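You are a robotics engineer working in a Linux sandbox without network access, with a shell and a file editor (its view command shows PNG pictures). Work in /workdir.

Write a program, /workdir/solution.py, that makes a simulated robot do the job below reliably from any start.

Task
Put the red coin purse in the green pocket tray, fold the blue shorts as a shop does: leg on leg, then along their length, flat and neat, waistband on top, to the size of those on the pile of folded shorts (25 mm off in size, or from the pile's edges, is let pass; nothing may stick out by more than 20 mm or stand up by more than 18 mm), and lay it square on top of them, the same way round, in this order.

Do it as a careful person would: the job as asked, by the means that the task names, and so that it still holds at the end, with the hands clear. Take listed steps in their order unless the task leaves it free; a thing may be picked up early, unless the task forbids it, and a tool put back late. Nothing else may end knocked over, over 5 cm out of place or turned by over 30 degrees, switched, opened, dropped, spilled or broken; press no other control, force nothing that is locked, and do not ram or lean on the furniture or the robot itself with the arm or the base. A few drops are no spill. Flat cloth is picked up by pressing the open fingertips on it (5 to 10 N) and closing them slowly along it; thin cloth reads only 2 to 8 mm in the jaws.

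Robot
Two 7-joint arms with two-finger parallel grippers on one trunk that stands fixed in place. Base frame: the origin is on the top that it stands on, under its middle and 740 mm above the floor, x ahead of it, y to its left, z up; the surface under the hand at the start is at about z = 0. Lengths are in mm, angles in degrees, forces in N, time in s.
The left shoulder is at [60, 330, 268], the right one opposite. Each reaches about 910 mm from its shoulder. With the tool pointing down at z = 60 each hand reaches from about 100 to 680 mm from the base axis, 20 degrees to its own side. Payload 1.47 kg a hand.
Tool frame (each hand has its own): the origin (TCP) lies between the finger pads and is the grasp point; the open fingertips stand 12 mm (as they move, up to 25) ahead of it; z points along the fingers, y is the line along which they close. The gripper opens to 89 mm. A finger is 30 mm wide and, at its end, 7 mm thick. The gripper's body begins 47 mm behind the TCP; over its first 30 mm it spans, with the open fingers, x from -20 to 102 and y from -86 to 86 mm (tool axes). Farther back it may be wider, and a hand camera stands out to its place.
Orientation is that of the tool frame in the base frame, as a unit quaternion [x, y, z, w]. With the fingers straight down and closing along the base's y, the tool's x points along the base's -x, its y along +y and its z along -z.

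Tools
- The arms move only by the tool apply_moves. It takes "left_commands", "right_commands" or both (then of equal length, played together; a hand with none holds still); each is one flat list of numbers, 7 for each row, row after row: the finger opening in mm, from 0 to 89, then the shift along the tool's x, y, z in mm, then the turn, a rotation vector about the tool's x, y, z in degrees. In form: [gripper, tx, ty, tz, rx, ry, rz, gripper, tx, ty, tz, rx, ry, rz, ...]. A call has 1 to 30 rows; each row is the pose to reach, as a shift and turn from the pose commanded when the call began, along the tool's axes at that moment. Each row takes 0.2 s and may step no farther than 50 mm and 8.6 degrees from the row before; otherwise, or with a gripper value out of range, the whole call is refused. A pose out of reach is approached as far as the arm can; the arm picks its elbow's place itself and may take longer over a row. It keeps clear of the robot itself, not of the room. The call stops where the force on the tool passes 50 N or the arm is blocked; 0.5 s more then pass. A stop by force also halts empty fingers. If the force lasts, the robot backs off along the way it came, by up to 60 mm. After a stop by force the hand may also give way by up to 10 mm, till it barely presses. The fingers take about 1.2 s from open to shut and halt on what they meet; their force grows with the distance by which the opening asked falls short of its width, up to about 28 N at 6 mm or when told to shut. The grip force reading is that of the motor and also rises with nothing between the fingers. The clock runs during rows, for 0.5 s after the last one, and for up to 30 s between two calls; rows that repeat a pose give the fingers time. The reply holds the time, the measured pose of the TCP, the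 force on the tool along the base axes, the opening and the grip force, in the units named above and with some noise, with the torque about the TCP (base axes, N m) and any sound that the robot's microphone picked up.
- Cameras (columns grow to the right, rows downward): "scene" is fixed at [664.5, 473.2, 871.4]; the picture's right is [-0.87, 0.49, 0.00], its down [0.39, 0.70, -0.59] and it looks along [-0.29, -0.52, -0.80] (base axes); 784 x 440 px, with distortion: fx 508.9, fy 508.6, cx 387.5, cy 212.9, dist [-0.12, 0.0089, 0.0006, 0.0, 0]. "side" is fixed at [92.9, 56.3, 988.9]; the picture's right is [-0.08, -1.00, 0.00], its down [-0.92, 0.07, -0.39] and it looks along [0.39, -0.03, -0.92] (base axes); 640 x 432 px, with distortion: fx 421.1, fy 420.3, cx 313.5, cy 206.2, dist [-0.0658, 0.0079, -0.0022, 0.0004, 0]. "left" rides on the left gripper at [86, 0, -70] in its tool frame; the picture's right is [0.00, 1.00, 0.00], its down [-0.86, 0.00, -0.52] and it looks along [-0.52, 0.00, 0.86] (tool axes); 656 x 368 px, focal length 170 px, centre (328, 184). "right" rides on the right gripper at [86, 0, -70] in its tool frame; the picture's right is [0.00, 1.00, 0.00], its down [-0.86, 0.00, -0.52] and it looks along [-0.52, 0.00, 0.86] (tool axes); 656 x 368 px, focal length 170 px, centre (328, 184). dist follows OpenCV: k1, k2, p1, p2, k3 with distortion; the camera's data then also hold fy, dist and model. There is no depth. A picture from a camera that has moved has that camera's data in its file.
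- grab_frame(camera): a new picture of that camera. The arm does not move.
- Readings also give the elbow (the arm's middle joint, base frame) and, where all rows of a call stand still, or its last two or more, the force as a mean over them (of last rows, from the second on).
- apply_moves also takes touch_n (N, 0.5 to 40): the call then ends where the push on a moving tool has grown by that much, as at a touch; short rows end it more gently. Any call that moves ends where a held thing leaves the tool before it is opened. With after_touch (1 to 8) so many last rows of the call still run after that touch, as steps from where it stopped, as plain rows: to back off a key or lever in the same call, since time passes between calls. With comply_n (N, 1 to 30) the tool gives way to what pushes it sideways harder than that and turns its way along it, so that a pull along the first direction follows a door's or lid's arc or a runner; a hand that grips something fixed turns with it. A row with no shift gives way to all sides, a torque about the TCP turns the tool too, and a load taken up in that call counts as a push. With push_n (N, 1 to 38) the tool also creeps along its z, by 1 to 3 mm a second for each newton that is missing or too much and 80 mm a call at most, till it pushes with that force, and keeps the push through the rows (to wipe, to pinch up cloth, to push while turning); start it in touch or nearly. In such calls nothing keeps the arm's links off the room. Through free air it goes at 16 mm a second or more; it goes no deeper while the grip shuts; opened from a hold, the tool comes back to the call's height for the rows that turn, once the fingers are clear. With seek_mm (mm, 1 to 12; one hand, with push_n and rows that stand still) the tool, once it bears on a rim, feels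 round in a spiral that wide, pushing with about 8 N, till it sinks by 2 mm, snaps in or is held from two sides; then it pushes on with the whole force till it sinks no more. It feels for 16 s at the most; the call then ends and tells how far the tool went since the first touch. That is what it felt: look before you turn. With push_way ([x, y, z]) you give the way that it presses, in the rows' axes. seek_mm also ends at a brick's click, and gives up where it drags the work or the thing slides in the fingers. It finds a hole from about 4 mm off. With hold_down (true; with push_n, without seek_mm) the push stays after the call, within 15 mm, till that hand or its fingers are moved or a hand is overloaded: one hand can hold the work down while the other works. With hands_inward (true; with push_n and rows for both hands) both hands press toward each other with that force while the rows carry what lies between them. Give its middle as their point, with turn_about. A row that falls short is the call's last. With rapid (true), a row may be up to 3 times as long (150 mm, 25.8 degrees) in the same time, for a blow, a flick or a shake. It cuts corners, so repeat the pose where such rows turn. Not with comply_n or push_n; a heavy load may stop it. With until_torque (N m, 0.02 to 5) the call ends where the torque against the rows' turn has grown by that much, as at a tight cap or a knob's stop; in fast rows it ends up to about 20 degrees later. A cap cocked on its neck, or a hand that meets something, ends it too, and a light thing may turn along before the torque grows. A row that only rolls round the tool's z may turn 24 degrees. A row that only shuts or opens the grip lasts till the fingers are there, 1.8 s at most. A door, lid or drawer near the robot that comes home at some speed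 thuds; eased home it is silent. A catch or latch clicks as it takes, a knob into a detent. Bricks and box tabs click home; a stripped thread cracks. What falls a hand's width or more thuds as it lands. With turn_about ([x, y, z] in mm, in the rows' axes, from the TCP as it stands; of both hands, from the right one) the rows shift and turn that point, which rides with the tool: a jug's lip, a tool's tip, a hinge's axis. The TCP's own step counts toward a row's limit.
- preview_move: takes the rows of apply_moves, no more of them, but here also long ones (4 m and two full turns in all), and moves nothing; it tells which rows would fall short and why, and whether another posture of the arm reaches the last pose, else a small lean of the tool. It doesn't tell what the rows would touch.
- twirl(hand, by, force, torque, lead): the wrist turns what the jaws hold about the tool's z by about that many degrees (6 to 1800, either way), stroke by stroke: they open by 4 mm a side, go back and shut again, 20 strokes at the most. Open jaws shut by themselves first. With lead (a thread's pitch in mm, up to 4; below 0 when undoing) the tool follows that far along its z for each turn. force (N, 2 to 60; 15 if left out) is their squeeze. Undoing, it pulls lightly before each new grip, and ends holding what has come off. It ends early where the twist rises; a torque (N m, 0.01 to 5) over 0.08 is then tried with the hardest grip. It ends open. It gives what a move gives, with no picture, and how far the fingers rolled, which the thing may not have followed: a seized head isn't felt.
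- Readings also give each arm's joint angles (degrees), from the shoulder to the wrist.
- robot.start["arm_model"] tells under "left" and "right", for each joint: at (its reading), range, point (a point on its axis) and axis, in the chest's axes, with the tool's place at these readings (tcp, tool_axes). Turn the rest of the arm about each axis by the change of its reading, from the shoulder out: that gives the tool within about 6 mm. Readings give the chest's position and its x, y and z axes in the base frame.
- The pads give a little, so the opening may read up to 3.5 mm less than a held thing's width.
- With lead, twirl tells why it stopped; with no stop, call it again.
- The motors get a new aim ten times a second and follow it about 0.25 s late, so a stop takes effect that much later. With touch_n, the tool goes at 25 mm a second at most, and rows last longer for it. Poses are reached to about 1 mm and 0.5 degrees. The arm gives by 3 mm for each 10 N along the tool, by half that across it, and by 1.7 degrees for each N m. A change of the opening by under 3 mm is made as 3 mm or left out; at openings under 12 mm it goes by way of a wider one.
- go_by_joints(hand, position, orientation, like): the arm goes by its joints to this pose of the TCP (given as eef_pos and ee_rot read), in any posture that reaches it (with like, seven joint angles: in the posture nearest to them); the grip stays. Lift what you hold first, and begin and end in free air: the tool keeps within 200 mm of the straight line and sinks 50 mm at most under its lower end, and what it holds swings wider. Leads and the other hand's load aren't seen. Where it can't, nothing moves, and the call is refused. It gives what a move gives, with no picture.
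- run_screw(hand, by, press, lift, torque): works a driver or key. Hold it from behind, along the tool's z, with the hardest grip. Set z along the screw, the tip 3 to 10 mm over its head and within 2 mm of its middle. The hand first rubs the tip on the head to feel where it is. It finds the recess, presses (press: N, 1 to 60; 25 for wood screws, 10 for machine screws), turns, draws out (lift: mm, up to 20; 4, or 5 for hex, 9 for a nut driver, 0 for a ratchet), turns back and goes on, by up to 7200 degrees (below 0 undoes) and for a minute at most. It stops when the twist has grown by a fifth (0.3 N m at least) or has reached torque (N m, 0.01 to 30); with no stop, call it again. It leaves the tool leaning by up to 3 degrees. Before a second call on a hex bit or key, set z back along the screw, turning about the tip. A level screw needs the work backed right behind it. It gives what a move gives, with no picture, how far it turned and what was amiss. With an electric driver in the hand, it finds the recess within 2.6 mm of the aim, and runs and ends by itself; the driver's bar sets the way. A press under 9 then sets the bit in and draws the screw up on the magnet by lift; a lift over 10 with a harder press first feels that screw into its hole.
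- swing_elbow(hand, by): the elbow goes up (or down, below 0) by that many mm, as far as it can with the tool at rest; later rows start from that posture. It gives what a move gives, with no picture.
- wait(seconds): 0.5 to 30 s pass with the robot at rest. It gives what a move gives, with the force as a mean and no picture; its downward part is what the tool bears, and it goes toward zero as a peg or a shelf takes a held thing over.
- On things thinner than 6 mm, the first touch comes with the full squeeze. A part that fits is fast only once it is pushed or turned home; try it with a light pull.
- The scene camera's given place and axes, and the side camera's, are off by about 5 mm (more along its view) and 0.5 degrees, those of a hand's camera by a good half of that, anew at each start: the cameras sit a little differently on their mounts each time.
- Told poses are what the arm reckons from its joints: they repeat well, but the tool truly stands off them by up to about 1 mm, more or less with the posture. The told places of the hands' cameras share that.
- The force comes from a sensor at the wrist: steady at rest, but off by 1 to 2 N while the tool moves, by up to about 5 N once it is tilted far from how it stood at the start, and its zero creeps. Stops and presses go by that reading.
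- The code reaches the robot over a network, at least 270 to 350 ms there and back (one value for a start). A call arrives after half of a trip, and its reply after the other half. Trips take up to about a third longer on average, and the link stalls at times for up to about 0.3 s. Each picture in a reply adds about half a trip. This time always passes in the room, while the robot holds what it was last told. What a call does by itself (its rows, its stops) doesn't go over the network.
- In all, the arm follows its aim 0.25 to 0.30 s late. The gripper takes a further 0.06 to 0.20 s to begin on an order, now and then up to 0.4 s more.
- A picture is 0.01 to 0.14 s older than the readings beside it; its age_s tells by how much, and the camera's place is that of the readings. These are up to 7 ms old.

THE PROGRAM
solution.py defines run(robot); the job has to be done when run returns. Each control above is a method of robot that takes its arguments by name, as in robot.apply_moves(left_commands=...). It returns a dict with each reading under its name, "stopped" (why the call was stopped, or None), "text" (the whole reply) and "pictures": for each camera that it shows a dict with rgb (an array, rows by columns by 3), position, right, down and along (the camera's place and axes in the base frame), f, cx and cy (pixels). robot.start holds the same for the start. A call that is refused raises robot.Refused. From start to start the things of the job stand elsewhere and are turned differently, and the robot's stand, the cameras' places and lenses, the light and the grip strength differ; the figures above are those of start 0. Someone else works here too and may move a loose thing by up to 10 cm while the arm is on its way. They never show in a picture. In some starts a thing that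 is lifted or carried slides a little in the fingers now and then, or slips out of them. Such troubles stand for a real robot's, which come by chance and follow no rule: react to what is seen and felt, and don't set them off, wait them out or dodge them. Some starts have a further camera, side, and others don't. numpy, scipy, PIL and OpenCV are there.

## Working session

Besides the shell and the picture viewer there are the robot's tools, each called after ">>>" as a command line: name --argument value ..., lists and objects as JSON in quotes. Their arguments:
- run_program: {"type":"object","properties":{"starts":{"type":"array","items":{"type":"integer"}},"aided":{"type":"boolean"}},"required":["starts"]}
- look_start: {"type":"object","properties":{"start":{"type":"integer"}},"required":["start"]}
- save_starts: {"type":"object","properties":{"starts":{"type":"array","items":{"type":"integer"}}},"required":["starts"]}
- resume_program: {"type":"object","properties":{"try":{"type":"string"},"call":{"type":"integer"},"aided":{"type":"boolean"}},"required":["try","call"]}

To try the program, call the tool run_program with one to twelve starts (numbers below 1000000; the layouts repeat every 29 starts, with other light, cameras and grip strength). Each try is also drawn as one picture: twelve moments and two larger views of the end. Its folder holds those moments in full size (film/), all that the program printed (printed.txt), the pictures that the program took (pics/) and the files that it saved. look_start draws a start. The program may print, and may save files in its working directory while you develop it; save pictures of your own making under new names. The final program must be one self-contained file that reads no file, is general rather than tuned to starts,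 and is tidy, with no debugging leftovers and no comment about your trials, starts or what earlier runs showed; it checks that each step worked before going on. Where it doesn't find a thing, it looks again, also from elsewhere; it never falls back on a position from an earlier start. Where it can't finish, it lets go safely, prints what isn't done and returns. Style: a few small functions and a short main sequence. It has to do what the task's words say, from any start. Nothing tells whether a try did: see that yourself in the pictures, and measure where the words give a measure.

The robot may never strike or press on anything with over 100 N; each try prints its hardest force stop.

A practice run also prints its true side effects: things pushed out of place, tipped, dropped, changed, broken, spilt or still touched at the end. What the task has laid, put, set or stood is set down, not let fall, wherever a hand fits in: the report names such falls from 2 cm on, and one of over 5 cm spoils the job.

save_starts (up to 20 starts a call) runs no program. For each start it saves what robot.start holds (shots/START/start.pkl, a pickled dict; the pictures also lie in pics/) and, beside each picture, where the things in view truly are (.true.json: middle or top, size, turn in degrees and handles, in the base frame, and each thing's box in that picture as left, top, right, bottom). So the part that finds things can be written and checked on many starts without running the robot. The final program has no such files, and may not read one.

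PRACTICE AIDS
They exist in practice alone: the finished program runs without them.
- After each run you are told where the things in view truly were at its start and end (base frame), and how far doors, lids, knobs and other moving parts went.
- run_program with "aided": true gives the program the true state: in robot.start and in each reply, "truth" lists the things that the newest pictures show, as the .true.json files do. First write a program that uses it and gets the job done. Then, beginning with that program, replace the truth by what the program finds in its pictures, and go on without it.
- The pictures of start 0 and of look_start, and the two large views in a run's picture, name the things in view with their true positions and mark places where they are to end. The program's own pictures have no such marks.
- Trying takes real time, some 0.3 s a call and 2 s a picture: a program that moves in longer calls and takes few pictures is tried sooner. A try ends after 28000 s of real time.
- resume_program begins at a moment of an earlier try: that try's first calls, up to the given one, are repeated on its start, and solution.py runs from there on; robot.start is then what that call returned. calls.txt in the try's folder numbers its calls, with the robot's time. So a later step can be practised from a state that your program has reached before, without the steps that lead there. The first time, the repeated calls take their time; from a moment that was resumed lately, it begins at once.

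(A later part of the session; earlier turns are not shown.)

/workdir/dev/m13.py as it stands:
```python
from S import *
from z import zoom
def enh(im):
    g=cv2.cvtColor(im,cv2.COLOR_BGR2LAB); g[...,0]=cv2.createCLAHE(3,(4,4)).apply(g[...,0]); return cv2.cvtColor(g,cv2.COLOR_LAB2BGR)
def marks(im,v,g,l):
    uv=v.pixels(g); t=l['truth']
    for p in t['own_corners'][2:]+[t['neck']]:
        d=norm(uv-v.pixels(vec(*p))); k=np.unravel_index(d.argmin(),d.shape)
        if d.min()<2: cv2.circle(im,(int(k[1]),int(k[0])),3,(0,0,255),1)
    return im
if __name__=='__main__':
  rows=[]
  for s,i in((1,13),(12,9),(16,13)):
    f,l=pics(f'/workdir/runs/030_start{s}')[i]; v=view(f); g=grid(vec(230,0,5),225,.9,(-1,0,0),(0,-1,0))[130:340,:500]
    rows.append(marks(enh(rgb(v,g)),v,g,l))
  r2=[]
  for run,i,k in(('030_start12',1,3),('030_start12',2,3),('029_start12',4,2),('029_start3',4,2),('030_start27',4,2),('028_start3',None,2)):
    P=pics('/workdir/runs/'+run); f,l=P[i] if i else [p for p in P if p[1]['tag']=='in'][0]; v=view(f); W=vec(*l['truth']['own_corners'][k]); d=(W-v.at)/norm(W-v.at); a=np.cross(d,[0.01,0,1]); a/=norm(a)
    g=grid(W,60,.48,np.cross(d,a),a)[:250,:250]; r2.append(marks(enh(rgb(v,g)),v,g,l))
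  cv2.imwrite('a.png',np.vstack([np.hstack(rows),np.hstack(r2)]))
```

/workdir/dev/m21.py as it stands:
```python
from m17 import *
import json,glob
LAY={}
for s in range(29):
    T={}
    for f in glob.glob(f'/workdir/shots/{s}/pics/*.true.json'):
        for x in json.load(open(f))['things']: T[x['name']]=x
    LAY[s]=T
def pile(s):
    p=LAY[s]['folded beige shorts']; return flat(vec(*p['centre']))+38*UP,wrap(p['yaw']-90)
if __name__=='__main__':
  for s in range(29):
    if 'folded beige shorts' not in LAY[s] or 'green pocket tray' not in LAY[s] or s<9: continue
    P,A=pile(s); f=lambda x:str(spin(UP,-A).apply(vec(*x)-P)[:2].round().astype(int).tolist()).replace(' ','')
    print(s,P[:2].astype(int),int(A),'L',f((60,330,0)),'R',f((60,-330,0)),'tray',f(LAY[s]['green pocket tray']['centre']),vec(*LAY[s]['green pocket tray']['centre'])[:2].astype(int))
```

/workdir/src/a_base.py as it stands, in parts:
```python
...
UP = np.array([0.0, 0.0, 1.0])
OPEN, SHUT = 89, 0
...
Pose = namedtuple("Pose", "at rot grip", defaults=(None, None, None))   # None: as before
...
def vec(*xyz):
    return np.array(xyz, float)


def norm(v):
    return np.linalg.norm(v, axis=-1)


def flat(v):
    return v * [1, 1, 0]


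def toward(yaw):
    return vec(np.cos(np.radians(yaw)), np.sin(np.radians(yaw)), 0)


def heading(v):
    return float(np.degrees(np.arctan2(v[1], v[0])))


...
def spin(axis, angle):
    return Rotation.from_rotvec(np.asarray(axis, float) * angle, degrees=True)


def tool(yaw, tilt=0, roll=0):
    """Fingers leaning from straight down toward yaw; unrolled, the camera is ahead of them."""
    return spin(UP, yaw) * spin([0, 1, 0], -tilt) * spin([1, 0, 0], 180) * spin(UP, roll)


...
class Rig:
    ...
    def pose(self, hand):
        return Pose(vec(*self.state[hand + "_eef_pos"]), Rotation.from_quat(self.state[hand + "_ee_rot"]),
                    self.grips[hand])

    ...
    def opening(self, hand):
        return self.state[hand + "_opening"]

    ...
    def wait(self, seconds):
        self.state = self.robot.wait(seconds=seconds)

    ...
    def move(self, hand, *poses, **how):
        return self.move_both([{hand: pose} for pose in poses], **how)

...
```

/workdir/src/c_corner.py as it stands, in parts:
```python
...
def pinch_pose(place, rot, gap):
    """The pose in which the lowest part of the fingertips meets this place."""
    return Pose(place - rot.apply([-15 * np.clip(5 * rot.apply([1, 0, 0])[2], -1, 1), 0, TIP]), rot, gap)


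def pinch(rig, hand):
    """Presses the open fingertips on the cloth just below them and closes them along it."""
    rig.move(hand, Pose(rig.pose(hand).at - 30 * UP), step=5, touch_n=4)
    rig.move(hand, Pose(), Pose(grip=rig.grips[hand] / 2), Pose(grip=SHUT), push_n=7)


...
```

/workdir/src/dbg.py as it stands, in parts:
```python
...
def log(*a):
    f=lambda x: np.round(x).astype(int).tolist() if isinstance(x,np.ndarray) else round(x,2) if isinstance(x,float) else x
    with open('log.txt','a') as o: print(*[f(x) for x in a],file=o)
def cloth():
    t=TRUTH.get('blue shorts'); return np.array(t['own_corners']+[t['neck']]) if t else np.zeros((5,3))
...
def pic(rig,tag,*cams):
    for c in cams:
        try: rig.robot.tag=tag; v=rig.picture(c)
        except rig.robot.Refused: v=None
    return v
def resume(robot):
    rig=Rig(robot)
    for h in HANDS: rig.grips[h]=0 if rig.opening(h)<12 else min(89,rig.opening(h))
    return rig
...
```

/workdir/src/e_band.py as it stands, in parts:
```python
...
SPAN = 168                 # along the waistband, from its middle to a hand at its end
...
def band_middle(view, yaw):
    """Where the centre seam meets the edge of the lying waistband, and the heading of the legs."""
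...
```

```bash
cd /workdir/src; cat b_find.py x1.py; cd ../dev; cat g.sh; cat en.py; cat st.py; ls /workdir /workdir/tries 2>/dev/null | tail -30
```

```text
Thing = namedtuple("Thing", "name colour height least most")   # bounds of length and width
PURSE = Thing("purse", "red", 17, (60, 32), (125, 85))
TRAY = Thing("tray", "green", 19, (110, 80), (200, 160))
HEAP = Thing("shorts", "blue", 30, (150, 100), (800, 700))
PILE = Thing("pile", "beige", 38, (240, 200), (420, 380))


def sightings(view, thing, match, points):
    return [b for b in blobs(view, match, points) if (b.size > thing.least).all() and (b.size < thing.most).all()]


def locate(views, thing):
    """The rough place on which most views agree, or None."""
    table, best, place = grid(vec(350, 0, thing.height), 900, 4), 0.5, None
    for view in views:
        for blob in sightings(view, thing, view.match(thing.colour), table):
            patch = grid(blob.at, blob.size[1] / 4, 4)
            votes = sum(((v.sample(v.sight, patch) > 0.5) * ((v.sample(v.match(thing.colour), patch) > 0) - 0.3)).mean()
                        for v in views) + 0.2 * blob.whole
            if votes > best and blob.at[0] > -50:
                best, place = votes, blob.at
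    return place


def search(rig, thing):
    """Looks over the table from the parked hands, turning them further each time."""
    for yaw in (10, 45, -15):
        for hand in HANDS:
            rig.park(hand, yaw)
        place = locate([rig.picture(camera) for camera in rig.robot.start["pictures"]], thing)
        if place is not None:
            return place
    raise Trouble(f"the {thing.name} could not be found")


def measure(view, thing, near):
    """The thing as this view shows it near the given place, or None."""
    near = flat(near) + thing.height * UP
    match = view.like(near) if thing is PILE else view.match(thing.colour)
    return min(sightings(view, thing, match, grid(near, 300, 1)), key=lambda blob: norm(blob.at - near), default=None)


def inspect(rig, hand, thing, near, height):
    """Measures the thing from right above it; returns the measure and the view."""
    for _ in range(4):
        view = rig.look(hand, near, height)
        blob = measure(view, thing, near)
        if blob and blob.whole and norm(flat(blob.at - near)) < 0.25 * height:
            return blob, view
        near, height = blob.at if blob else search(rig, thing), height + 30
    raise Trouble(f"the {thing.name} could not be measured")


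def edge(points):
    """Middle, direction and waviness of the line through these points."""
    middle = points.mean(0)
    _, spread, axes = np.linalg.svd(points - middle, full_matrices=False)
    return middle, axes[0] * np.sign(axes[0] @ (points[-1] - points[0])), spread[1] / np.sqrt(len(points))


class Pile:
    """The pile's own frame: from its middle, x points away from the waistband, y to the left and z up from its top."""

    def __init__(self, blob):
        def hollow(yaw):      # the waist is narrower than the legs, which leaves one corner empty
            off = spin(UP, -yaw).apply(blob.outline - blob.at)
            return norm(off - [off[:, 0].min(), off[:, 1].max(), 0]).min()

        self.at, self.yaw = blob.at, max(wrap(blob.yaw + np.arange(0, 360, 90)), key=hollow)
        x, y, _ = self.local(blob.outline).T
        far, right = (x > x.max() - 20) & (np.abs(y) < 100), (y < y.min() + 20) & (np.abs(x) < 110)
        self.yaw += np.degrees(np.polyfit(x[right], y[right], 1)[0] - np.polyfit(y[far], x[far], 1)[0]) / 2
        off = self.local(blob.outline)
        self.at, self.size = self.place(*(off.max(0) + off.min(0)) / 2), np.ptp(off, axis=0)

    def place(self, x, y, z):
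        return self.at + spin(UP, self.yaw).apply([x, y, z])

    def local(self, points):
        return spin(UP, -self.yaw).apply(points - self.at)


# ---------------------------------------------------------------- purse

def grip_ways(rig, hand, purse, tray):
    """Ways over purse and tray that close across the purse and lay it along the tray."""
    ways, costs = [], []
    for yaw in (purse.yaw, purse.yaw + 180):
        for end in tray.yaw + np.arange(0, 360, 90):
            if abs(wrap(end - yaw)) < 100:
                ways.append([Pose(flat(purse.at) + 130 * UP, tool(yaw)), Pose(flat(purse.at) + 26 * UP, tool(yaw)),
                             Pose(flat(tray.at) + 130 * UP, tool(end)), Pose(flat(tray.at) + 26 * UP, tool(end))])
                costs.append(abs(wrap(end - yaw)) / 30 + abs(wrap(end - tray.yaw, 180)) / 15)
    return ways, costs


def pick_purse(rig, hand, purse, tray):
    """Takes the purse, following it if it has moved; returns the way on to the tray."""
    for _ in range(4):
        way = rig.travel(hand, *grip_ways(rig, hand, purse, tray))
        seen = measure(rig.picture(hand), PURSE, purse.at)
        if seen and seen.whole and norm(seen.at - purse.at) < 10 and abs(wrap(seen.yaw - purse.yaw, 180)) < 10:
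            rig.move(hand, Pose(way[1].at + 25 * UP, grip=80))
            if not rig.move(hand, way[1], step=5, touch_n=6):
                rig.move(hand, Pose(grip=SHUT))
                if 0.7 * purse.size[1] < rig.opening(hand) < 1.2 * purse.size[1]:
                    return way
            rig.move(hand, Pose(grip=OPEN), way[0])
        purse = inspect(rig, hand, PURSE, seen.at if seen else purse.at, 260)[0]
    raise Trouble("the purse could not be taken")


def lies_in(purse, tray):
    off = spin(UP, -tray.yaw).apply(purse.outline - tray.at)
    return (np.abs(off[:, :2]) < tray.size / 2 - 3).all()


def stow_purse(rig, purse_at, tray_at):
    """Puts the purse in the tray and looks that it lies there; returns the tray."""
    hand = min(HANDS, key=lambda h: sum(abs(rig.distance(h, at) - 430) ** 3 for at in (purse_at, tray_at)))
    rig.park(OTHER[hand])
    for _ in range(5):
        tray, view = inspect(rig, hand, TRAY, tray_at, 280)
        purse = measure(view, PURSE, tray.at)
        if purse and lies_in(purse, tray):
            return tray
        try:
            purse = inspect(rig, hand, PURSE, purse.at if purse else purse_at, 260)[0]
            way = pick_purse(rig, hand, purse, tray)
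            rig.move(hand, way[0], Pose(way[2].at + 50 * UP, way[2].rot), step=35)
            tray = measure(rig.picture(hand), TRAY, tray.at) or tray
            rig.move(hand, Pose(flat(tray.at) + 130 * UP), Pose(flat(tray.at) + 50 * UP))
            rig.move(hand, Pose(flat(tray.at) + 20 * UP), step=4, touch_n=3)
            rig.move(hand, Pose(grip=rig.opening(hand) + 16))
        except Trouble as trouble:
            print("Trying the purse again:", trouble)
            set_down(rig, hand)
        rig.move(hand, Pose(flat(rig.pose(hand).at) + 110 * UP), Pose(flat(rig.pose(hand).at) + 170 * UP, grip=OPEN))
        tray_at = tray.at
    raise Trouble("the purse is not in the tray")


def set_down(rig, hand):
    """Lowers what the hand still holds till it touches, and lets go."""
    if rig.grips[hand] == SHUT and rig.opening(hand) > 1.5:
        rig.move(hand, Pose(flat(rig.pose(hand).at) + 26 * UP), step=5, touch_n=4)
    rig.move(hand, Pose(grip=min(OPEN, rig.opening(hand) + 20)))


def run(robot):
    rig=Rig(robot)
    views=[View(p,rig.opening(n) if n in HANDS else None) for n,p in robot.start['pictures'].items()]
    at={t:locate(views,t) for t in (PURSE,TRAY,HEAP,PILE)}
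    at={t:search(rig,t) if p is None else p for t,p in at.items()}
    stow_purse(rig,at[PURSE],at[TRAY])
    h=min(HANDS,key=lambda h:rig.distance(h,at[PILE])); rig.park(OTHER[h])
    try:
        b,v=inspect(rig,h,PILE,at[PILE],380); log('pile',b.at,b.size,b.yaw)
    except Trouble as t: log('pile',t)
    h=lift_shorts(rig,at[HEAP]); o=OTHER[h]; m=SIDE[h]
    p=rig.pose(h).at; out=max(0,330-rig.distance(h,p))*toward(rig.bearing(h,p))
    rig.move(h,Pose(flat(p)+out+520*UP))
    H=vec(490,70*m,745)
    rig.move(h,Pose(H,tool(-5*m,75)),calm=6)
    tip,a=present_tip(rig,o,370); log('tip',tip,a,cloth()[2])
    enclose(rig,o,tip+toward(a)*14+UP*18,a); pic(rig,'in',o)
    rig.move(o,Pose(grip=SHUT)); pic(rig,'shut',o)
    rig.move_both({o:[Pose(vec(450,-150*m,590),tool(90*m,20))],h:[Pose(vec(450,150*m,590),tool(-70*m,45))]},calm=6)
    pic(rig,'two','scene')
    H=vec(490,-70*m,745)
    rig.move_both({o:[Pose(vec(470,-150*m,690),tool(25*m,50,-100*m)),Pose(H,tool(15*m,80,-170*m))],h:[Pose(vec(450,90*m,500),tool(-50*m,60)),Pose(vec(430,-40*m,430),tool(-30*m,80))]},calm=6)
    pic(rig,'swap','scene')
    rig.move(h,Pose(grip=OPEN),Pose(vec(340,30*m,430)))
    tip=find_tip(rig,h,360); log('tip',tip,cloth()[3])
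#!/bin/bash
# g.sh run pattern
for d in /workdir/runs/$1_*; do echo "== ${d##*start}"; grep -h -E "${2:-XXX}|Trouble:|Error|REFUSED|PRINT" $d/log.txt | sed -E 's/ \[[0-9]+s t=[0-9]+\]//; s/, /,/g' | cut -c1-${3:-200}; done
# en.py runs N cols [noside] : end state in the pile's frame
import sys
from m13 import *
from m21 import LAY,pile
PX={9:(vec(551,-325,38),-46)}
ims=[]; N=int(sys.argv[2])
for d in sorted(glob.glob(f'/workdir/runs/{sys.argv[1]}')):
    if not os.path.exists(d+'/piclog.txt'): continue
    s=int(d.split('start')[1])%29; P,A=PX.get(s) or pile(s)
    for f,l in pics(d):
        if l['tag'] not in('top','end') or (l['tag']=='end' and len(sys.argv)>4): continue
        v=view(f)
        if l['tag']=='top': g=grid(P+12*UP,215,430/N,-toward(A),-toward(A+90))[:N,:N]
        else: e=(P-v.at)/norm(P-v.at); a=np.cross(e,[0.01,0,1]); a/=norm(a); g=grid(P,215,430/N,np.cross(e,a),a)[:N,:N]
        im=enh(rgb(v,g)); im=marks(im,v,g,l) if l['truth'] else im
        if l['tag']=='top': k=N/430; cv2.rectangle(im,(int((215-149)*k),int((215-137)*k)),(int((215+155)*k),int((215+137)*k)),(0,255,255),1)
        ims.append(cv2.putText(im.copy(),d.split('start')[1]+' '+str(l['truth'] and l['truth']['top_z']),(2,14),0,.45,(0,255,255),1))
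sheet(ims,int(sys.argv[3]),'a.png')
# st.py runs tags N cols : main stages
import sys
from m13 import *

ims=[]; N=int(sys.argv[3])
for d in sorted(glob.glob(f'/workdir/runs/{sys.argv[1]}')):
    if not os.path.exists(d+'/piclog.txt'): continue
    P=pics(d); want=sys.argv[2].split(','); last={l['tag']:f for f,l in P}
    for f,l in P:
        tag=l['tag']
        if tag not in want and not (tag+'$' in want and last[tag]==f): continue
        v=view(f); t=l['truth']; Rp,Lp=vec(*l['right_eef_pos']),vec(*l['left_eef_pos'])
        if tag=='see_band': g=grid(vec(320,40,5),250,500/N,-toward(-10),-toward(80))[:N,:N]
        elif tag.startswith('top'): a=heading(-v.axes[1]+v.axes[2]*.01); c=vec(*t['centre']) if t else flat(v.at)+50*UP; g=grid(flat(c)+50*UP,230,460/N,-toward(a),-toward(a+90))[:N,:N]
        else:
            W,r={'hang':((Rp+Lp)/2-240*UP,300),'spread':((Rp+Lp)/2-220*UP,320),'tent':(Rp-170*UP,150),'zip':(Lp,70),'cpre':(vec(*t['neck']) if t else Rp,110),'cin':(Rp,70),'cshut':(Rp,70)}.get(tag,(vec(*t['centre']) if t else Lp,250))
            e=(W-v.at)/norm(W-v.at); a=np.cross(e,[0.01,0,1]); a/=norm(a); g=grid(W,r,2*r/N,np.cross(e,a),a)[:N,:N]
        im=enh(rgb(v,g)); im=marks(im,v,g,l) if t else im
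        ims.append(cv2.putText(im.copy(),d.split('start')[1]+' '+tag,(2,14),0,.45,(0,255,255),1))
sheet(ims,int(sys.argv[4]),'a.png')
/workdir:
dev
pics
runs
shots
solution.py
src
start0
```

```bash
cd /workdir/dev; ./g.sh 067 "^(BAND|TENT|WTOOL|HANG|TURN|END)" 170; python3 en.py '067_*' 300 4
```

```text
== 0
BAND [218,19,0] 4.2 [[12,189,8],[-6,-180,18],[-4,2,2]]
TENT [[-70,-8,-167],[-25,-39,-184],[-20,-2,3]] 7.6
WTOOL [[-11,-2,-40],[-26,1,4],[168,1,-34]] 4.8
HANG [[-79,125,19],[-39,202,63],[-135,134,451],[-97,160,450],[-148,-12,503]] box [-148,-63] [12,221] top 547.0
TURN [[-84,125,3],[28,198,-50],[47,17,251],[88,47,247],[65,-149,248]] box [-101,-148] [130,191] top 291.0
END [[-87,127,-1],[26,194,-52],[-168,12,-3],[-131,39,6],[-140,-153,5]] box [-140,-153] [125,198] top 81.0
== 1
<run_path>.Trouble: a hand could not reach its place
== 12
BAND [210,29,0] -2.07 [[17,189,6],[-3,-182,19],[-2,-2,2]]
TENT [[-62,-13,-171],[-30,-22,-187],[-20,-4,2]] 8.1
WTOOL [[-19,-1,-28],[-32,4,4],[162,4,-30]] 6.4
HANG [[-71,97,37],[-8,158,64],[-100,150,505],[-72,163,489],[-123,-10,539]] box [-123,-94] [-4,189] top 586.0
TURN [[-71,108,9],[5,161,-13],[57,30,240],[90,49,241],[69,-145,254]] box [-80,-147] [148,158] top 300.0
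END [[-72,111,8],[5,161,-13],[-165,11,6],[-139,30,-2],[-142,-154,5]] box [-142,-154] [127,165] top 80.0
== 14
BAND [229,17,0] 2.3 [[4,188,9],[-13,-174,19],[-5,1,2]]
TENT [[-49,-8,-178],[-33,-40,-179],[-22,-2,3]] 7.7
WTOOL [[-18,-3,-18],[-17,9,-9],[168,1,-35]] 6.5
HANG [[-68,145,51],[1,139,54],[-97,150,503],[-92,151,490],[-133,-16,541]] box [-133,-60] [6,191] top 580.0
TURN [[-58,138,10],[7,126,5],[67,35,248],[77,37,237],[62,-152,255]] box [-62,-149] [153,141] top 298.0
END [[-58,139,9],[7,126,4],[-169,41,-11],[-154,42,-33],[-166,-136,-26]] box [-169,-136] [116,127] top 87.0
== 17
BAND [223,-15,0] 7.54 [[-11,185,6],[-4,-166,37],[-4,-3,2]]
TENT [[-34,32,-176],[-32,0,-178],[-25,-2,-5]] 7.9
WTOOL [[-15,1,-9],[-24,3,7],[158,2,-36]] 5.3
HANG [[-80,100,36],[-16,137,48],[-88,143,502],[-78,160,493],[-130,-7,536]] box [-95,-112] [-2,167] top 581.0
<run_path>.Trouble: stopped in row 8 (right hand): the held thing left the tool; the commanded pose is now the measured one
== 19
BAND [226,32,0] -13.42 [[-3,191,13],[-1,-179,18],[-3,8,2]]
TENT [[-59,1,-172],[-46,-28,-177],[-19,4,0]] 9.7
WTOOL [[-16,-3,-19],[-20,-1,-19],[165,-3,-32]] 6.0
HANG [[-61,181,41],[-7,181,46],[-114,142,459],[-115,146,457],[-147,-13,511]] box [-149,-26] [15,193] top 550.0
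TURN [[-64,180,-15],[-13,171,-29],[51,31,250],[49,37,250],[65,-151,255]] box [-80,-148] [118,192] top 293.0
END [[-62,182,-10],[-14,171,-30],[-163,13,12],[-159,19,-9],[-136,-161,11]] box [-136,-161] [110,193] top 92.0
== 2
BAND [217,3,0] 7.07 [[11,193,7],[-1,-179,18],[0,0,2]]
TENT [[-59,42,-170],[-48,-6,-174],[-17,0,-1]] 7.9
WTOOL [[-16,0,-32],[-25,4,-7],[165,1,-30]] 5.9
HANG [[-63,146,29],[-30,204,60],[-125,140,462],[-105,158,459],[-141,-14,511]] box [-141,-62] [-24,215] top 555.0
TURN [[-65,160,2],[18,193,-36],[54,24,254],[82,39,254],[70,-155,254]] box [-77,-160] [148,163] top 298.0
END [[-64,160,0],[17,189,-35],[-171,10,-2],[-146,23,-7],[-137,-165,9]] box [-137,-165] [116,192] top 86.0
== 20
BAND [237,25,0] -15.08 [[-10,181,8],[-10,-179,15],[0,-1,2]]
TENT [[-50,10,-171],[-36,-30,-179],[-15,-2,3]] 6.0
WTOOL [[-10,-2,-20],[-20,1,-2],[169,2,-28]] 6.9
<run_path>.Trouble: a hand could not reach its place
== 9
BAND [224,24,0] -7.47 [[29,187,27],[7,-180,18],[11,-4,6]]
TENT [[-47,9,-175],[-49,-28,-165],[-7,-6,-2]] 9.9
WTOOL [[-14,-2,-12],[-22,0,-4],[166,6,-19]] 7.1
HANG [[-69,181,421],[-23,182,45],[-107,137,461],[-101,148,458],[-136,-18,503]] box [-136,-46] [-1,199] top 550.0
<run_path>.Trouble: stopped in row 8 (right hand): the held thing left the tool; the commanded pose is now the measured one
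```

View /workdir/dev/a.png

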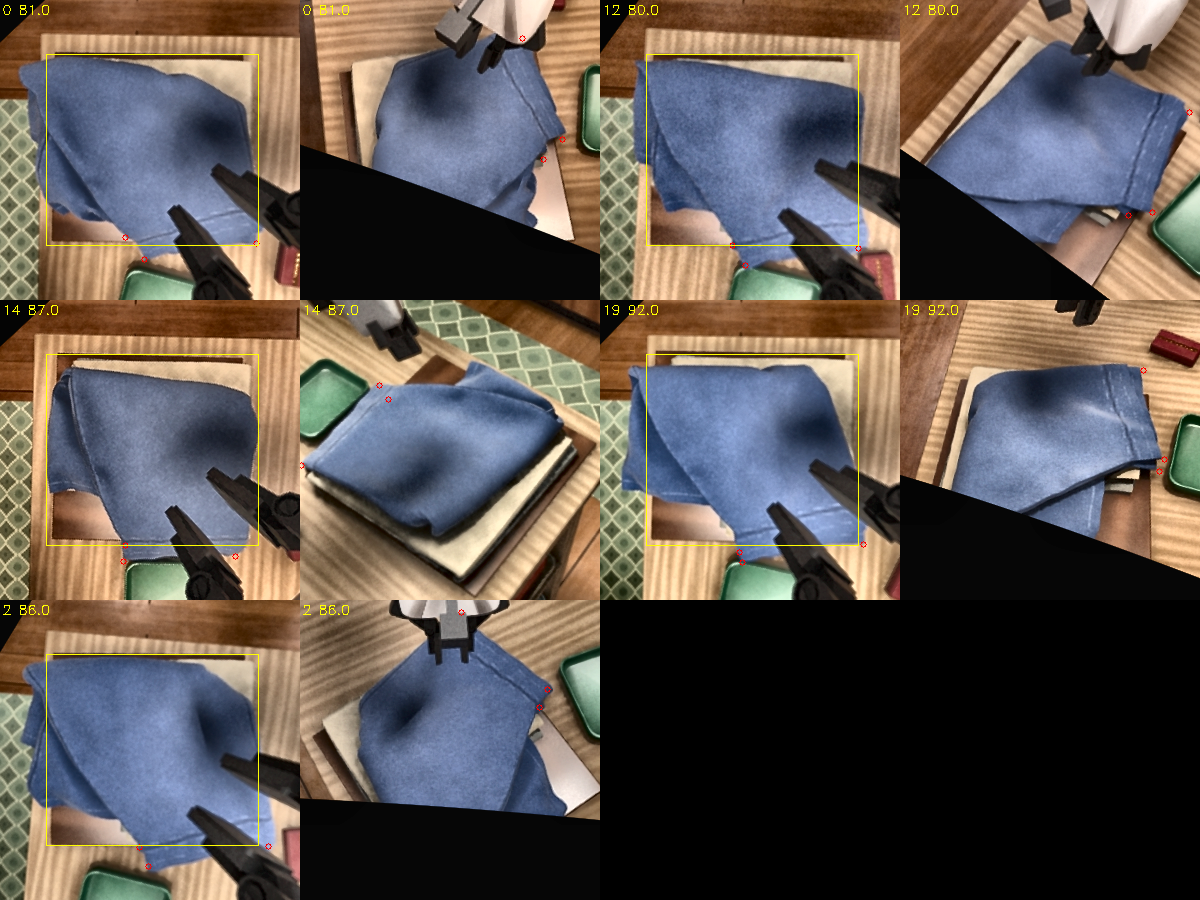

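```bash
cd /workdir/src; grep -E "^#4[3-9]|^#5[01]" ../runs/067_start0/log.txt | cut -c1-220; cat > x7.py <<'E'
def run(robot):
    rig=resume(robot); r=rig.pose('right'); top=r.at; yaw=heading(r.rot.apply([1,0,0]))
    def fork(ahead, below, aside=0, grip=None):
        return Pose(top + spin(UP, yaw).apply([ahead, aside, -below]), tool(yaw, 76), grip)
    for gap in (11,8,6):
        rig.move('left',fork(-100,52,0,70),fork(-12,52,0,70),fork(-12,52,0,gap),Pose()); pic(rig,'zip','left'); log('G',gap,rig.opening('left'),rig.state['left_gripper_force'])
        rig.move('left',fork(-22,110),step=10); log('F',vec(*rig.state['left_ft_force']),vec(*rig.state['right_ft_force'])); pic(rig,'zip','left')
        rig.move('left',fork(-28,SPAN),Pose(grip=SHUT),step=10)
        pic(rig,'zip','left'); p=rig.pose('left'); log('WTOOL',p.rot.inv().apply(cloth()[2:]-p.at),rig.opening('left'),rig.opening('right'))
        rig.move('left',Pose(grip=70)); rig.move('left',fork(-130,120)); rig.wait(2); pic(rig,'tent','left'); log('TENT',spin(UP,-yaw).apply(cloth()[2:]-top))
E
./mk x7.py
```

```text
#43 [352s t=94] pinch R(239 22 28) o=8.1 F(-0 -0 8) q(16 13 44 144 -20 27 74) 
#44 [369s t=97] join_ends R(513 42 326) o=7.6 F(0 0 -2) q(13 28 39 69 -17 89 45) 
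#45 [387s t=102] join_ends* L(457 269 270) o=88.8 F(-0 0 -0) q(22 -42 -10 167 -138 30 139) 
#46 [396s t=104] join_ends L(384 32 211) o=88.8 F(-0 0 -0) q(39 -6 31 150 -93 67 144) 
#47   pic12 left tent [[528,-138,2],[618,107,40],[444,29,163],[491,2,146],[493,39,333]] 333.0
#48 [425s t=112] join_ends L(488 42 211) o=17.6 F(-0 -0 0) q(30 2 23 141 -110 60 144) 
#49 [443s t=116] join_ends L(485 40 162) o=4.8 F(-0 -0 0) q(31 10 23 141 -114 65 150) 
#50   pic13 left zip [[528,-136,2],[618,107,40],[443,39,161],[482,39,136],[493,39,333]] 333.0
#51 [479s t=121] run L(526 356 499) o=4.8 F(-5 -15 0) q(14 -40 -10 143 -133 31 58) R(493 202 542) o=6.7 F(5 14 -3) q(14 19 44 68 -4 51 75) 
```

>>> resume_program --try "067_start0" --call 46 --aided true

```text
start 0: the program ran to its end; ended at 168 s after 30 calls; force stops 0; side effects: din shorts is still touched; picture: runs/070_start0/film.png
truly, at the start (base frame, mm): red coin purse middle [443.0, -11.0, 10.0], turned 171.0 degrees; din dish top [364.0, 203.0, 4.0], turned 165.0 degrees; blue shorts middle [676.0, -215.0, 34.0], its own corners (two of the hem, then the upper outer ends) [[723.0, -214.0, 1.0], [683.0, -90.0, 1.0], [582.0, -116.0, 5.0], [592.0, -266.0, 2.0]], the middle of its top edge [638.0, -146.0, 1.0], 18% lying open; green pocket tray middle [364.0, 203.0, 11.0], turned 165.0 degrees; folded beige shorts middle [619.0, 225.0, 30.0], turned 91.0 degrees; folded grey shorts middle [638.0, 239.0, 14.0], turned 88.0 degrees; linen board middle [621.0, 229.0, 3.0], turned 90.0 degrees
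truly, at the end (base frame, mm): red coin purse middle [443.0, -11.0, 10.0], turned 171.0 degrees; din dish top [364.0, 203.0, 4.0], turned 165.0 degrees; blue shorts middle [526.0, 34.0, 117.0], its own corners (two of the hem, then the upper outer ends) [[528.0, -134.0, 2.0], [618.0, 107.0, 40.0], [451.0, 46.0, 159.0], [492.0, 16.0, 133.0]], the middle of its top edge [493.0, 38.0, 324.0], 22% lying open; green pocket tray middle [364.0, 203.0, 11.0], turned 165.0 degrees; folded beige shorts middle [619.0, 225.0, 30.0], turned 91.0 degrees; folded grey shorts middle [638.0, 239.0, 14.0], turned 88.0 degrees; linen board middle [621.0, 229.0, 3.0], turned 90.0 degrees
```

```bash
cd /workdir/dev; ./g.sh 070 "^(G|F|TENT|WTOOL)" 170; python3 st.py '070_*' zip,tent 240 4
```

```text
== 0
G 11 11.2 0.5
F [0,0,1] [-1,0,-2]
WTOOL [[-10,-5,-42],[-25,0,1],[171,2,-34]] 5.3 7.6
TENT [[-72,-4,-165],[-28,-29,-188],[-19,-1,6]]
G 8 5.9 14.1
F [3,1,20] [-3,-1,-22]
WTOOL [[6,-6,-33],[-14,1,12],[178,3,-34]] 4.8 6.4
TENT [[-64,8,-167],[-24,-23,-193],[-20,-2,-1]]
G 6 6.4 8.2
F [0,0,3] [-1,0,-4]
WTOOL [[-15,-6,-29],[-33,10,16],[159,3,-30]] 6.7 6.4
TENT [[-62,9,-168],[-22,-24,-194],[-20,-2,-3]]
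```

View /workdir/dev/a.png

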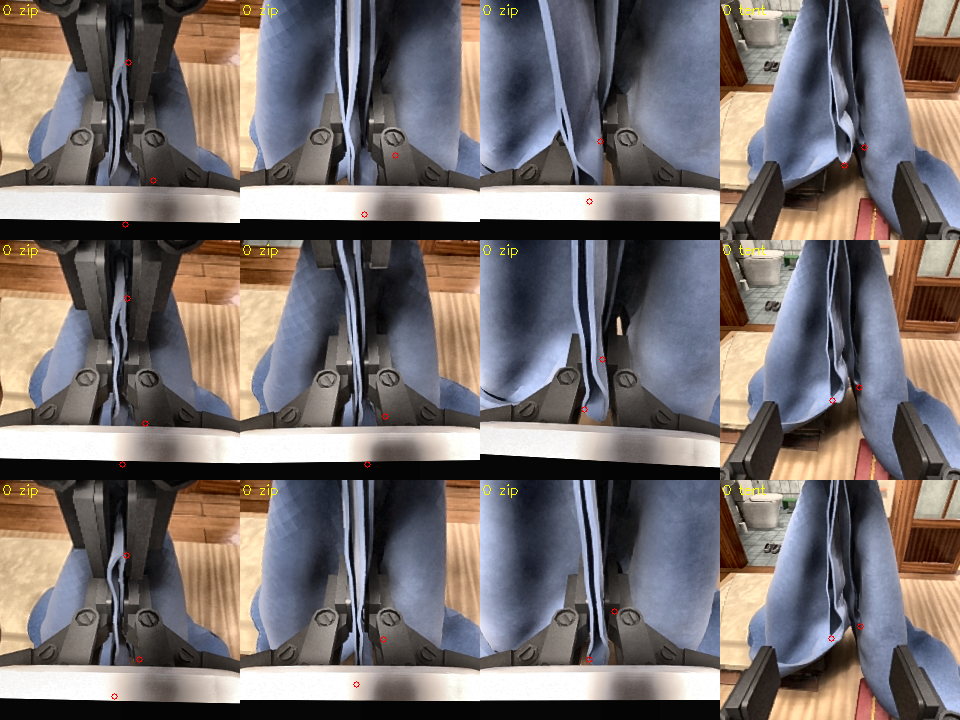

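```bash
cd /workdir/src; for s in 0 12 2; do grep -E "take_middle" ../runs/067_start$s/log.txt | cut -c1-60; done; cat > x7.py <<'E'
GAP,DY,IN=80,0,20
def run(robot):
    rig=resume(robot); r=rig.pose('right'); yaw=heading(r.rot.apply([1,0,0]))+5
    middle, yaw = band_middle(pic(rig,'see_band',"right"), yaw)
    def st(tag,cam='left'):
        pic(rig,tag,cam); c=spin(UP,-yaw).apply(cloth()[2:]-rig.pose('right').at); log('ST',tag,c,rig.opening('right'))
    log('BAND',middle,yaw,spin(UP,-yaw).apply(cloth()[2:]-middle))
    rig.move('left',Pose(middle+vec(190,130,150),tool(-145,50)))
    yaw+=DY
    pose = pinch_pose(middle + IN * toward(yaw) + 14 * UP, tool(yaw), GAP)
    rig.move("right", pose._replace(at=pose.at + 40 * UP), pose); st('see_band')
    pinch(rig, "right"); st('see_band'); st('cin','right')
    start = flat(rig.pose("right").at)
    rig.move("right", Pose(start + 10 * toward(yaw) + 80 * UP), calm=2); st('see_band'); st('cin','right')
    rig.move('left',Pose(vec(400, 250, 260), tool(-40, 30)))
    rig.move("right", Pose(start + 40 * toward(yaw) + 150 * UP), Pose(start + 275 * toward(yaw) + 330 * UP), calm=4); st('cin','right')
E
./mk x7.py
```

```text
#39 [317s t=85] take_middle L(401 249 260) o=88.8 F(-1 0 -0)
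#40   pic11 right take_middle [[528,-150,2],[616,105,45],[21
#41 [320s t=88] take_middle R(238 21 38) o=79.5 F(-1 0 0) q(
#38 [339s t=86] take_middle L(400 249 260) o=88.8 F(-0 0 -0)
#39   pic11 right take_middle [[528,-208,43],[550,56,2],[234
#40 [342s t=88] take_middle R(230 29 38) o=80.0 F(-0 -0 -0) 
#50 [456s t=120] take_middle L(400 250 261) o=88.9 F(-0 0 0)
#51   pic16 right take_middle [[549,-159,46],[605,102,2],[20
#52 [459s t=122] take_middle R(235 5 38) o=79.6 F(-0 0 0) q(
```

>>> resume_program --try "067_start0" --call 39 --aided true

```text
start 0: the program ran to its end; ended at 109 s after 14 calls; force stops 0; side effects: din shorts is still touched; picture: runs/071_start0/film.png
truly, at the start (base frame, mm): red coin purse middle [443.0, -11.0, 10.0], turned 171.0 degrees; din dish top [364.0, 203.0, 4.0], turned 165.0 degrees; blue shorts middle [676.0, -215.0, 34.0], its own corners (two of the hem, then the upper outer ends) [[723.0, -214.0, 1.0], [683.0, -90.0, 1.0], [582.0, -116.0, 5.0], [592.0, -266.0, 2.0]], the middle of its top edge [638.0, -146.0, 1.0], 18% lying open; green pocket tray middle [364.0, 203.0, 11.0], turned 165.0 degrees; folded beige shorts middle [619.0, 225.0, 30.0], turned 91.0 degrees; folded grey shorts middle [638.0, 239.0, 14.0], turned 88.0 degrees; linen board middle [621.0, 229.0, 3.0], turned 90.0 degrees
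truly, at the end (base frame, mm): red coin purse middle [443.0, -11.0, 10.0], turned 171.0 degrees; din dish top [364.0, 203.0, 4.0], turned 165.0 degrees; blue shorts middle [525.0, 31.0, 122.0], its own corners (two of the hem, then the upper outer ends) [[528.0, -137.0, 2.0], [618.0, 107.0, 40.0], [444.0, 30.0, 165.0], [492.0, 1.0, 149.0]], the middle of its top edge [494.0, 38.0, 336.0], 22% lying open; green pocket tray middle [364.0, 203.0, 11.0], turned 165.0 degrees; folded beige shorts middle [619.0, 225.0, 30.0], turned 91.0 degrees; folded grey shorts middle [638.0, 239.0, 14.0], turned 88.0 degrees; linen board middle [621.0, 229.0, 3.0], turned 90.0 degrees
```

```bash
cd /workdir/dev; ./g.sh 071 "^(ST|BAND)" 170; python3 st.py '071_*' see_band,cin 300 4
```

```text
== 0
BAND [218,19,0] 4.24 [[12,189,8],[-6,-180,18],[-4,2,2]]
ST see_band [[-8,189,-29],[-26,-180,-19],[-24,2,-35]] 79.5
ST see_band [[-22,157,-20],[-43,-146,-10],[-22,0,4]] 8.1
ST cin [[-22,157,-20],[-43,-146,-10],[-22,0,4]] 8.1
ST see_band [[-29,146,-69],[-57,-124,-59],[-23,0,4]] 7.6
ST cin [[-29,146,-69],[-57,-124,-59],[-23,0,4]] 7.6
ST cin [[-71,-7,-164],[-25,-38,-181],[-20,-1,6]] 7.6
```

View /workdir/dev/a.png

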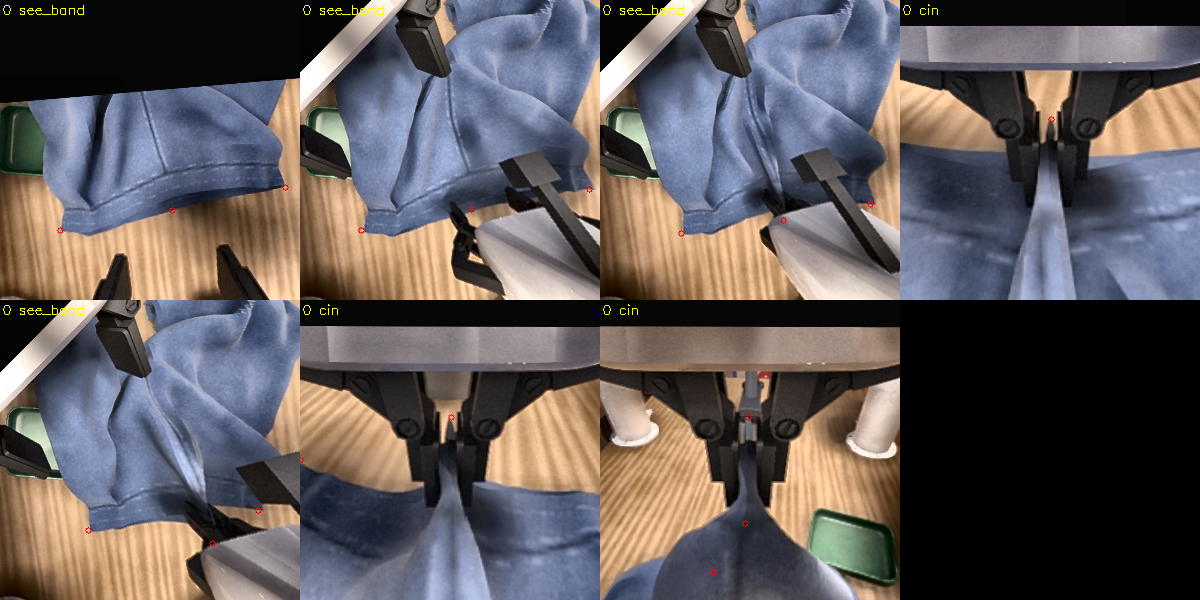

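```bash
cd /workdir/src; cat > x7.py <<'E'
def run(robot):
    rig=resume(robot); r=rig.pose('right'); top=r.at; yaw=heading(r.rot.apply([1,0,0]))
    def fork(ahead, below, aside=0, grip=None,tilt=76,dy=0):
        return Pose(top + spin(UP, yaw).apply([ahead, aside, -below]), tool(yaw+dy, tilt), grip)
    def rep(tag):
        pic(rig,'zip','left'); p=rig.pose('left'); log('WTOOL',tag,p.rot.inv().apply(cloth()[2:]-p.at),rig.opening('left'),rig.opening('right'))
    rig.move("left", fork(-20, 120), fork(-20, 120, grip=18), Pose())
    rig.move("left", fork(-15, 160), Pose(grip=SHUT), step=10); rep('first')
    for k in range(2):
        rig.move('left',fork(-70,148,tilt=65),fork(-120,112,tilt=50)); rep('out')
        rig.move('left',fork(-70,148,tilt=65),fork(-25,160)); rig.move('left',Pose(grip=24),Pose(),Pose()); rep('loose')
        rig.move('left',fork(-20,160),Pose(grip=SHUT)); rep('again')
    rig.move('left',Pose(grip=70)); rig.move('left',fork(-130,120)); rig.wait(2); pic(rig,'tent','left'); log('TENT',spin(UP,-yaw).apply(cloth()[2:]-top))
E
./mk x7.py
```

```text
(no output)
```

>>> resume_program --try "067_start0" --call 46 --aided true

```text
start 0: the program ran to its end; ended at 142 s after 21 calls; force stops 0; side effects: din shorts is still touched; picture: runs/072_start0/film.png
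truly, at the start (base frame, mm): red coin purse middle [443.0, -11.0, 10.0], turned 171.0 degrees; din dish top [364.0, 203.0, 4.0], turned 165.0 degrees; blue shorts middle [676.0, -215.0, 34.0], its own corners (two of the hem, then the upper outer ends) [[723.0, -214.0, 1.0], [683.0, -90.0, 1.0], [582.0, -116.0, 5.0], [592.0, -266.0, 2.0]], the middle of its top edge [638.0, -146.0, 1.0], 18% lying open; green pocket tray middle [364.0, 203.0, 11.0], turned 165.0 degrees; folded beige shorts middle [619.0, 225.0, 30.0], turned 91.0 degrees; folded grey shorts middle [638.0, 239.0, 14.0], turned 88.0 degrees; linen board middle [621.0, 229.0, 3.0], turned 90.0 degrees
truly, at the end (base frame, mm): red coin purse middle [443.0, -11.0, 10.0], turned 171.0 degrees; din dish top [364.0, 203.0, 4.0], turned 165.0 degrees; blue shorts middle [518.0, 32.0, 114.0], its own corners (two of the hem, then the upper outer ends) [[528.0, -134.0, 2.0], [619.0, 109.0, 42.0], [428.0, 6.0, 177.0], [467.0, -8.0, 149.0]], the middle of its top edge [491.0, 37.0, 333.0], 23% lying open; green pocket tray middle [364.0, 203.0, 11.0], turned 165.0 degrees; folded beige shorts middle [619.0, 225.0, 30.0], turned 91.0 degrees; folded grey shorts middle [638.0, 239.0, 14.0], turned 88.0 degrees; linen board middle [621.0, 229.0, 3.0], turned 90.0 degrees
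```

```bash
cd /workdir/dev; ./g.sh 072 "^(TENT|WTOOL)" 170; python3 st.py '067_*' tent 300 4
```

```text
== 0
WTOOL first [[-22,-5,-42],[-32,4,-1],[159,3,-45]] 4.8 7.6
WTOOL out [[-13,-7,-42],[-31,5,-2],[161,0,-1]] 4.8 7.6
WTOOL loose [[-13,-12,-45],[-30,13,-4],[161,3,-36]] 24.1 7.6
WTOOL again [[-16,-9,-45],[-32,4,-6],[159,5,-41]] 4.8 7.6
WTOOL out [[-10,-9,-44],[-31,4,-6],[156,2,-3]] 4.8 7.6
WTOOL loose [[-12,-9,-45],[-29,12,-5],[162,3,-36]] 24.1 7.6
WTOOL again [[-14,-8,-46],[-31,3,-7],[160,4,-44]] 4.8 7.6
TENT [[-89,-29,-150],[-50,-45,-178],[-23,-3,6]]
```

View /workdir/dev/a.png

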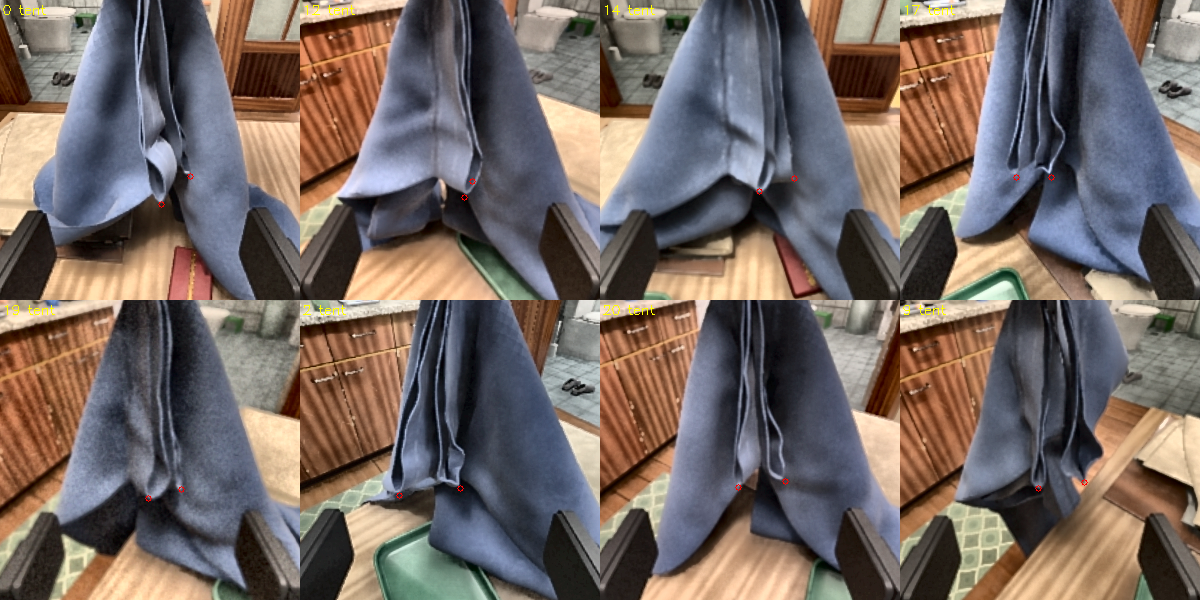

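```bash
cd /workdir/src; cat > x8.py <<'E'
def run(robot):
    rig=resume(robot); r=rig.pose('right'); yaw=heading(r.rot.apply([1,0,0]))+5
    middle, yaw = band_middle(pic(rig,'see_band',"right"), yaw)
    pose = pinch_pose(middle + IN * toward(yaw) + LAT*toward(yaw+90)+ 14 * UP, tool(yaw+DY), GAP)
    rig.move("right", pose._replace(at=pose.at + 40 * UP), pose)
    pinch(rig, "right")
    start = flat(rig.pose("right").at)
    rig.move("right", Pose(start + 40 * toward(yaw) + 150 * UP), Pose(start + 275 * toward(yaw) + 330 * UP,tool(yaw)), calm=4)
    pic(rig,'cin','right'); c=spin(UP,-yaw).apply(cloth()[2:]-rig.pose('right').at); log('ST',GAP,DY,IN,LAT,c,norm(c[:2]-c[2]),rig.opening('right'))
E
cat > v <<'E'
#!/bin/bash
# v 'A,B=1,2' experiment.py
cd /workdir/src; (echo "$1"; cat $2) > /tmp/xv.py; ./mk /tmp/xv.py
E
chmod +x v; ./v 'GAP,DY,IN,LAT=80,0,20,-8' x8.py
```

```text
(no output)
```

>>> resume_program --try "067_start0" --call 39 --aided true

```text
start 0: the program ran to its end; ended at 98 s after 6 calls; force stops 0; side effects: din shorts is still touched; picture: runs/073_start0/film.png
truly, at the start (base frame, mm): red coin purse middle [443.0, -11.0, 10.0], turned 171.0 degrees; din dish top [364.0, 203.0, 4.0], turned 165.0 degrees; blue shorts middle [676.0, -215.0, 34.0], its own corners (two of the hem, then the upper outer ends) [[723.0, -214.0, 1.0], [683.0, -90.0, 1.0], [582.0, -116.0, 5.0], [592.0, -266.0, 2.0]], the middle of its top edge [638.0, -146.0, 1.0], 18% lying open; green pocket tray middle [364.0, 203.0, 11.0], turned 165.0 degrees; folded beige shorts middle [619.0, 225.0, 30.0], turned 91.0 degrees; folded grey shorts middle [638.0, 239.0, 14.0], turned 88.0 degrees; linen board middle [621.0, 229.0, 3.0],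 turned 90.0 degrees
truly, at the end (base frame, mm): red coin purse middle [443.0, -11.0, 10.0], turned 171.0 degrees; din dish top [364.0, 203.0, 4.0], turned 165.0 degrees; blue shorts middle [526.0, 27.0, 120.0], its own corners (two of the hem, then the upper outer ends) [[528.0, -139.0, 2.0], [618.0, 108.0, 40.0], [446.0, 23.0, 151.0], [492.0, -4.0, 155.0]], the middle of its top edge [494.0, 36.0, 323.0], 22% lying open; green pocket tray middle [364.0, 203.0, 11.0], turned 165.0 degrees; folded beige shorts middle [619.0, 225.0, 30.0], turned 91.0 degrees; folded grey shorts middle [638.0, 239.0, 14.0], turned 88.0 degrees; linen board middle [621.0, 229.0, 3.0], turned 90.0 degrees
```

```bash
/workdir/src/v 'GAP,DY,IN,LAT=80,0,38,0' x8.py
```

```text
(no output)
```

>>> resume_program --try "067_start0" --call 39 --aided true

```text
start 0: the program ran to its end; ended at 98 s after 6 calls; force stops 0; side effects: din shorts is still touched; picture: runs/074_start0/film.png
truly, at the start (base frame, mm): red coin purse middle [443.0, -11.0, 10.0], turned 171.0 degrees; din dish top [364.0, 203.0, 4.0], turned 165.0 degrees; blue shorts middle [676.0, -215.0, 34.0], its own corners (two of the hem, then the upper outer ends) [[723.0, -214.0, 1.0], [683.0, -90.0, 1.0], [582.0, -116.0, 5.0], [592.0, -266.0, 2.0]], the middle of its top edge [638.0, -146.0, 1.0], 18% lying open; green pocket tray middle [364.0, 203.0, 11.0], turned 165.0 degrees; folded beige shorts middle [619.0, 225.0, 30.0], turned 91.0 degrees; folded grey shorts middle [638.0, 239.0, 14.0], turned 88.0 degrees; linen board middle [621.0, 229.0, 3.0], turned 90.0 degrees
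truly, at the end (base frame, mm): red coin purse middle [443.0, -11.0, 10.0], turned 171.0 degrees; din dish top [364.0, 203.0, 4.0], turned 165.0 degrees; blue shorts middle [531.0, 32.0, 126.0], its own corners (two of the hem, then the upper outer ends) [[529.0, -136.0, 2.0], [618.0, 107.0, 40.0], [462.0, 42.0, 154.0], [490.0, 2.0, 145.0]], the middle of its top edge [495.0, 37.0, 333.0], 22% lying open; green pocket tray middle [364.0, 203.0, 11.0], turned 165.0 degrees; folded beige shorts middle [619.0, 225.0, 30.0], turned 91.0 degrees; folded grey shorts middle [638.0, 239.0, 14.0], turned 88.0 degrees; linen board middle [621.0, 229.0, 3.0], turned 90.0 degrees
```

```bash
/workdir/src/v 'GAP,DY,IN,LAT=80,10,20,0' x8.py
```

```text
(no output)
```

>>> resume_program --try "067_start0" --call 39 --aided true

```text
start 0: the program ran to its end; ended at 98 s after 6 calls; force stops 0; side effects: din shorts is still touched; picture: runs/075_start0/film.png
truly, at the start (base frame, mm): red coin purse middle [443.0, -11.0, 10.0], turned 171.0 degrees; din dish top [364.0, 203.0, 4.0], turned 165.0 degrees; blue shorts middle [676.0, -215.0, 34.0], its own corners (two of the hem, then the upper outer ends) [[723.0, -214.0, 1.0], [683.0, -90.0, 1.0], [582.0, -116.0, 5.0], [592.0, -266.0, 2.0]], the middle of its top edge [638.0, -146.0, 1.0], 18% lying open; green pocket tray middle [364.0, 203.0, 11.0], turned 165.0 degrees; folded beige shorts middle [619.0, 225.0, 30.0], turned 91.0 degrees; folded grey shorts middle [638.0, 239.0, 14.0], turned 88.0 degrees; linen board middle [621.0, 229.0, 3.0], turned 90.0 degrees
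truly, at the end (base frame, mm): red coin purse middle [443.0, -11.0, 10.0], turned 171.0 degrees; din dish top [364.0, 203.0, 4.0], turned 165.0 degrees; blue shorts middle [525.0, 34.0, 120.0], its own corners (two of the hem, then the upper outer ends) [[528.0, -138.0, 2.0], [618.0, 107.0, 40.0], [459.0, 41.0, 158.0], [490.0, 4.0, 144.0]], the middle of its top edge [495.0, 39.0, 329.0], 22% lying open; green pocket tray middle [364.0, 203.0, 11.0], turned 165.0 degrees; folded beige shorts middle [619.0, 225.0, 30.0], turned 91.0 degrees; folded grey shorts middle [638.0, 239.0, 14.0], turned 88.0 degrees; linen board middle [621.0, 229.0, 3.0], turned 90.0 degrees
```

```bash
cd /workdir/runs; grep -h -E "^ST|Trouble" 07[3-5]_*/log.txt
```

```text
ST 80 0 20 -8 [[-70, -6, -174], [-26, -37, -171], [-21, 2, -3]] [178, 173] 7.6
ST 80 0 38 0 [[-71, 4, -171], [-45, -37, -181], [-38, -1, 7]] [181, 191] 8.1
ST 80 10 20 0 [[-55, 4, -167], [-28, -36, -181], [-20, -1, 4]] [175, 188] 6.4
```

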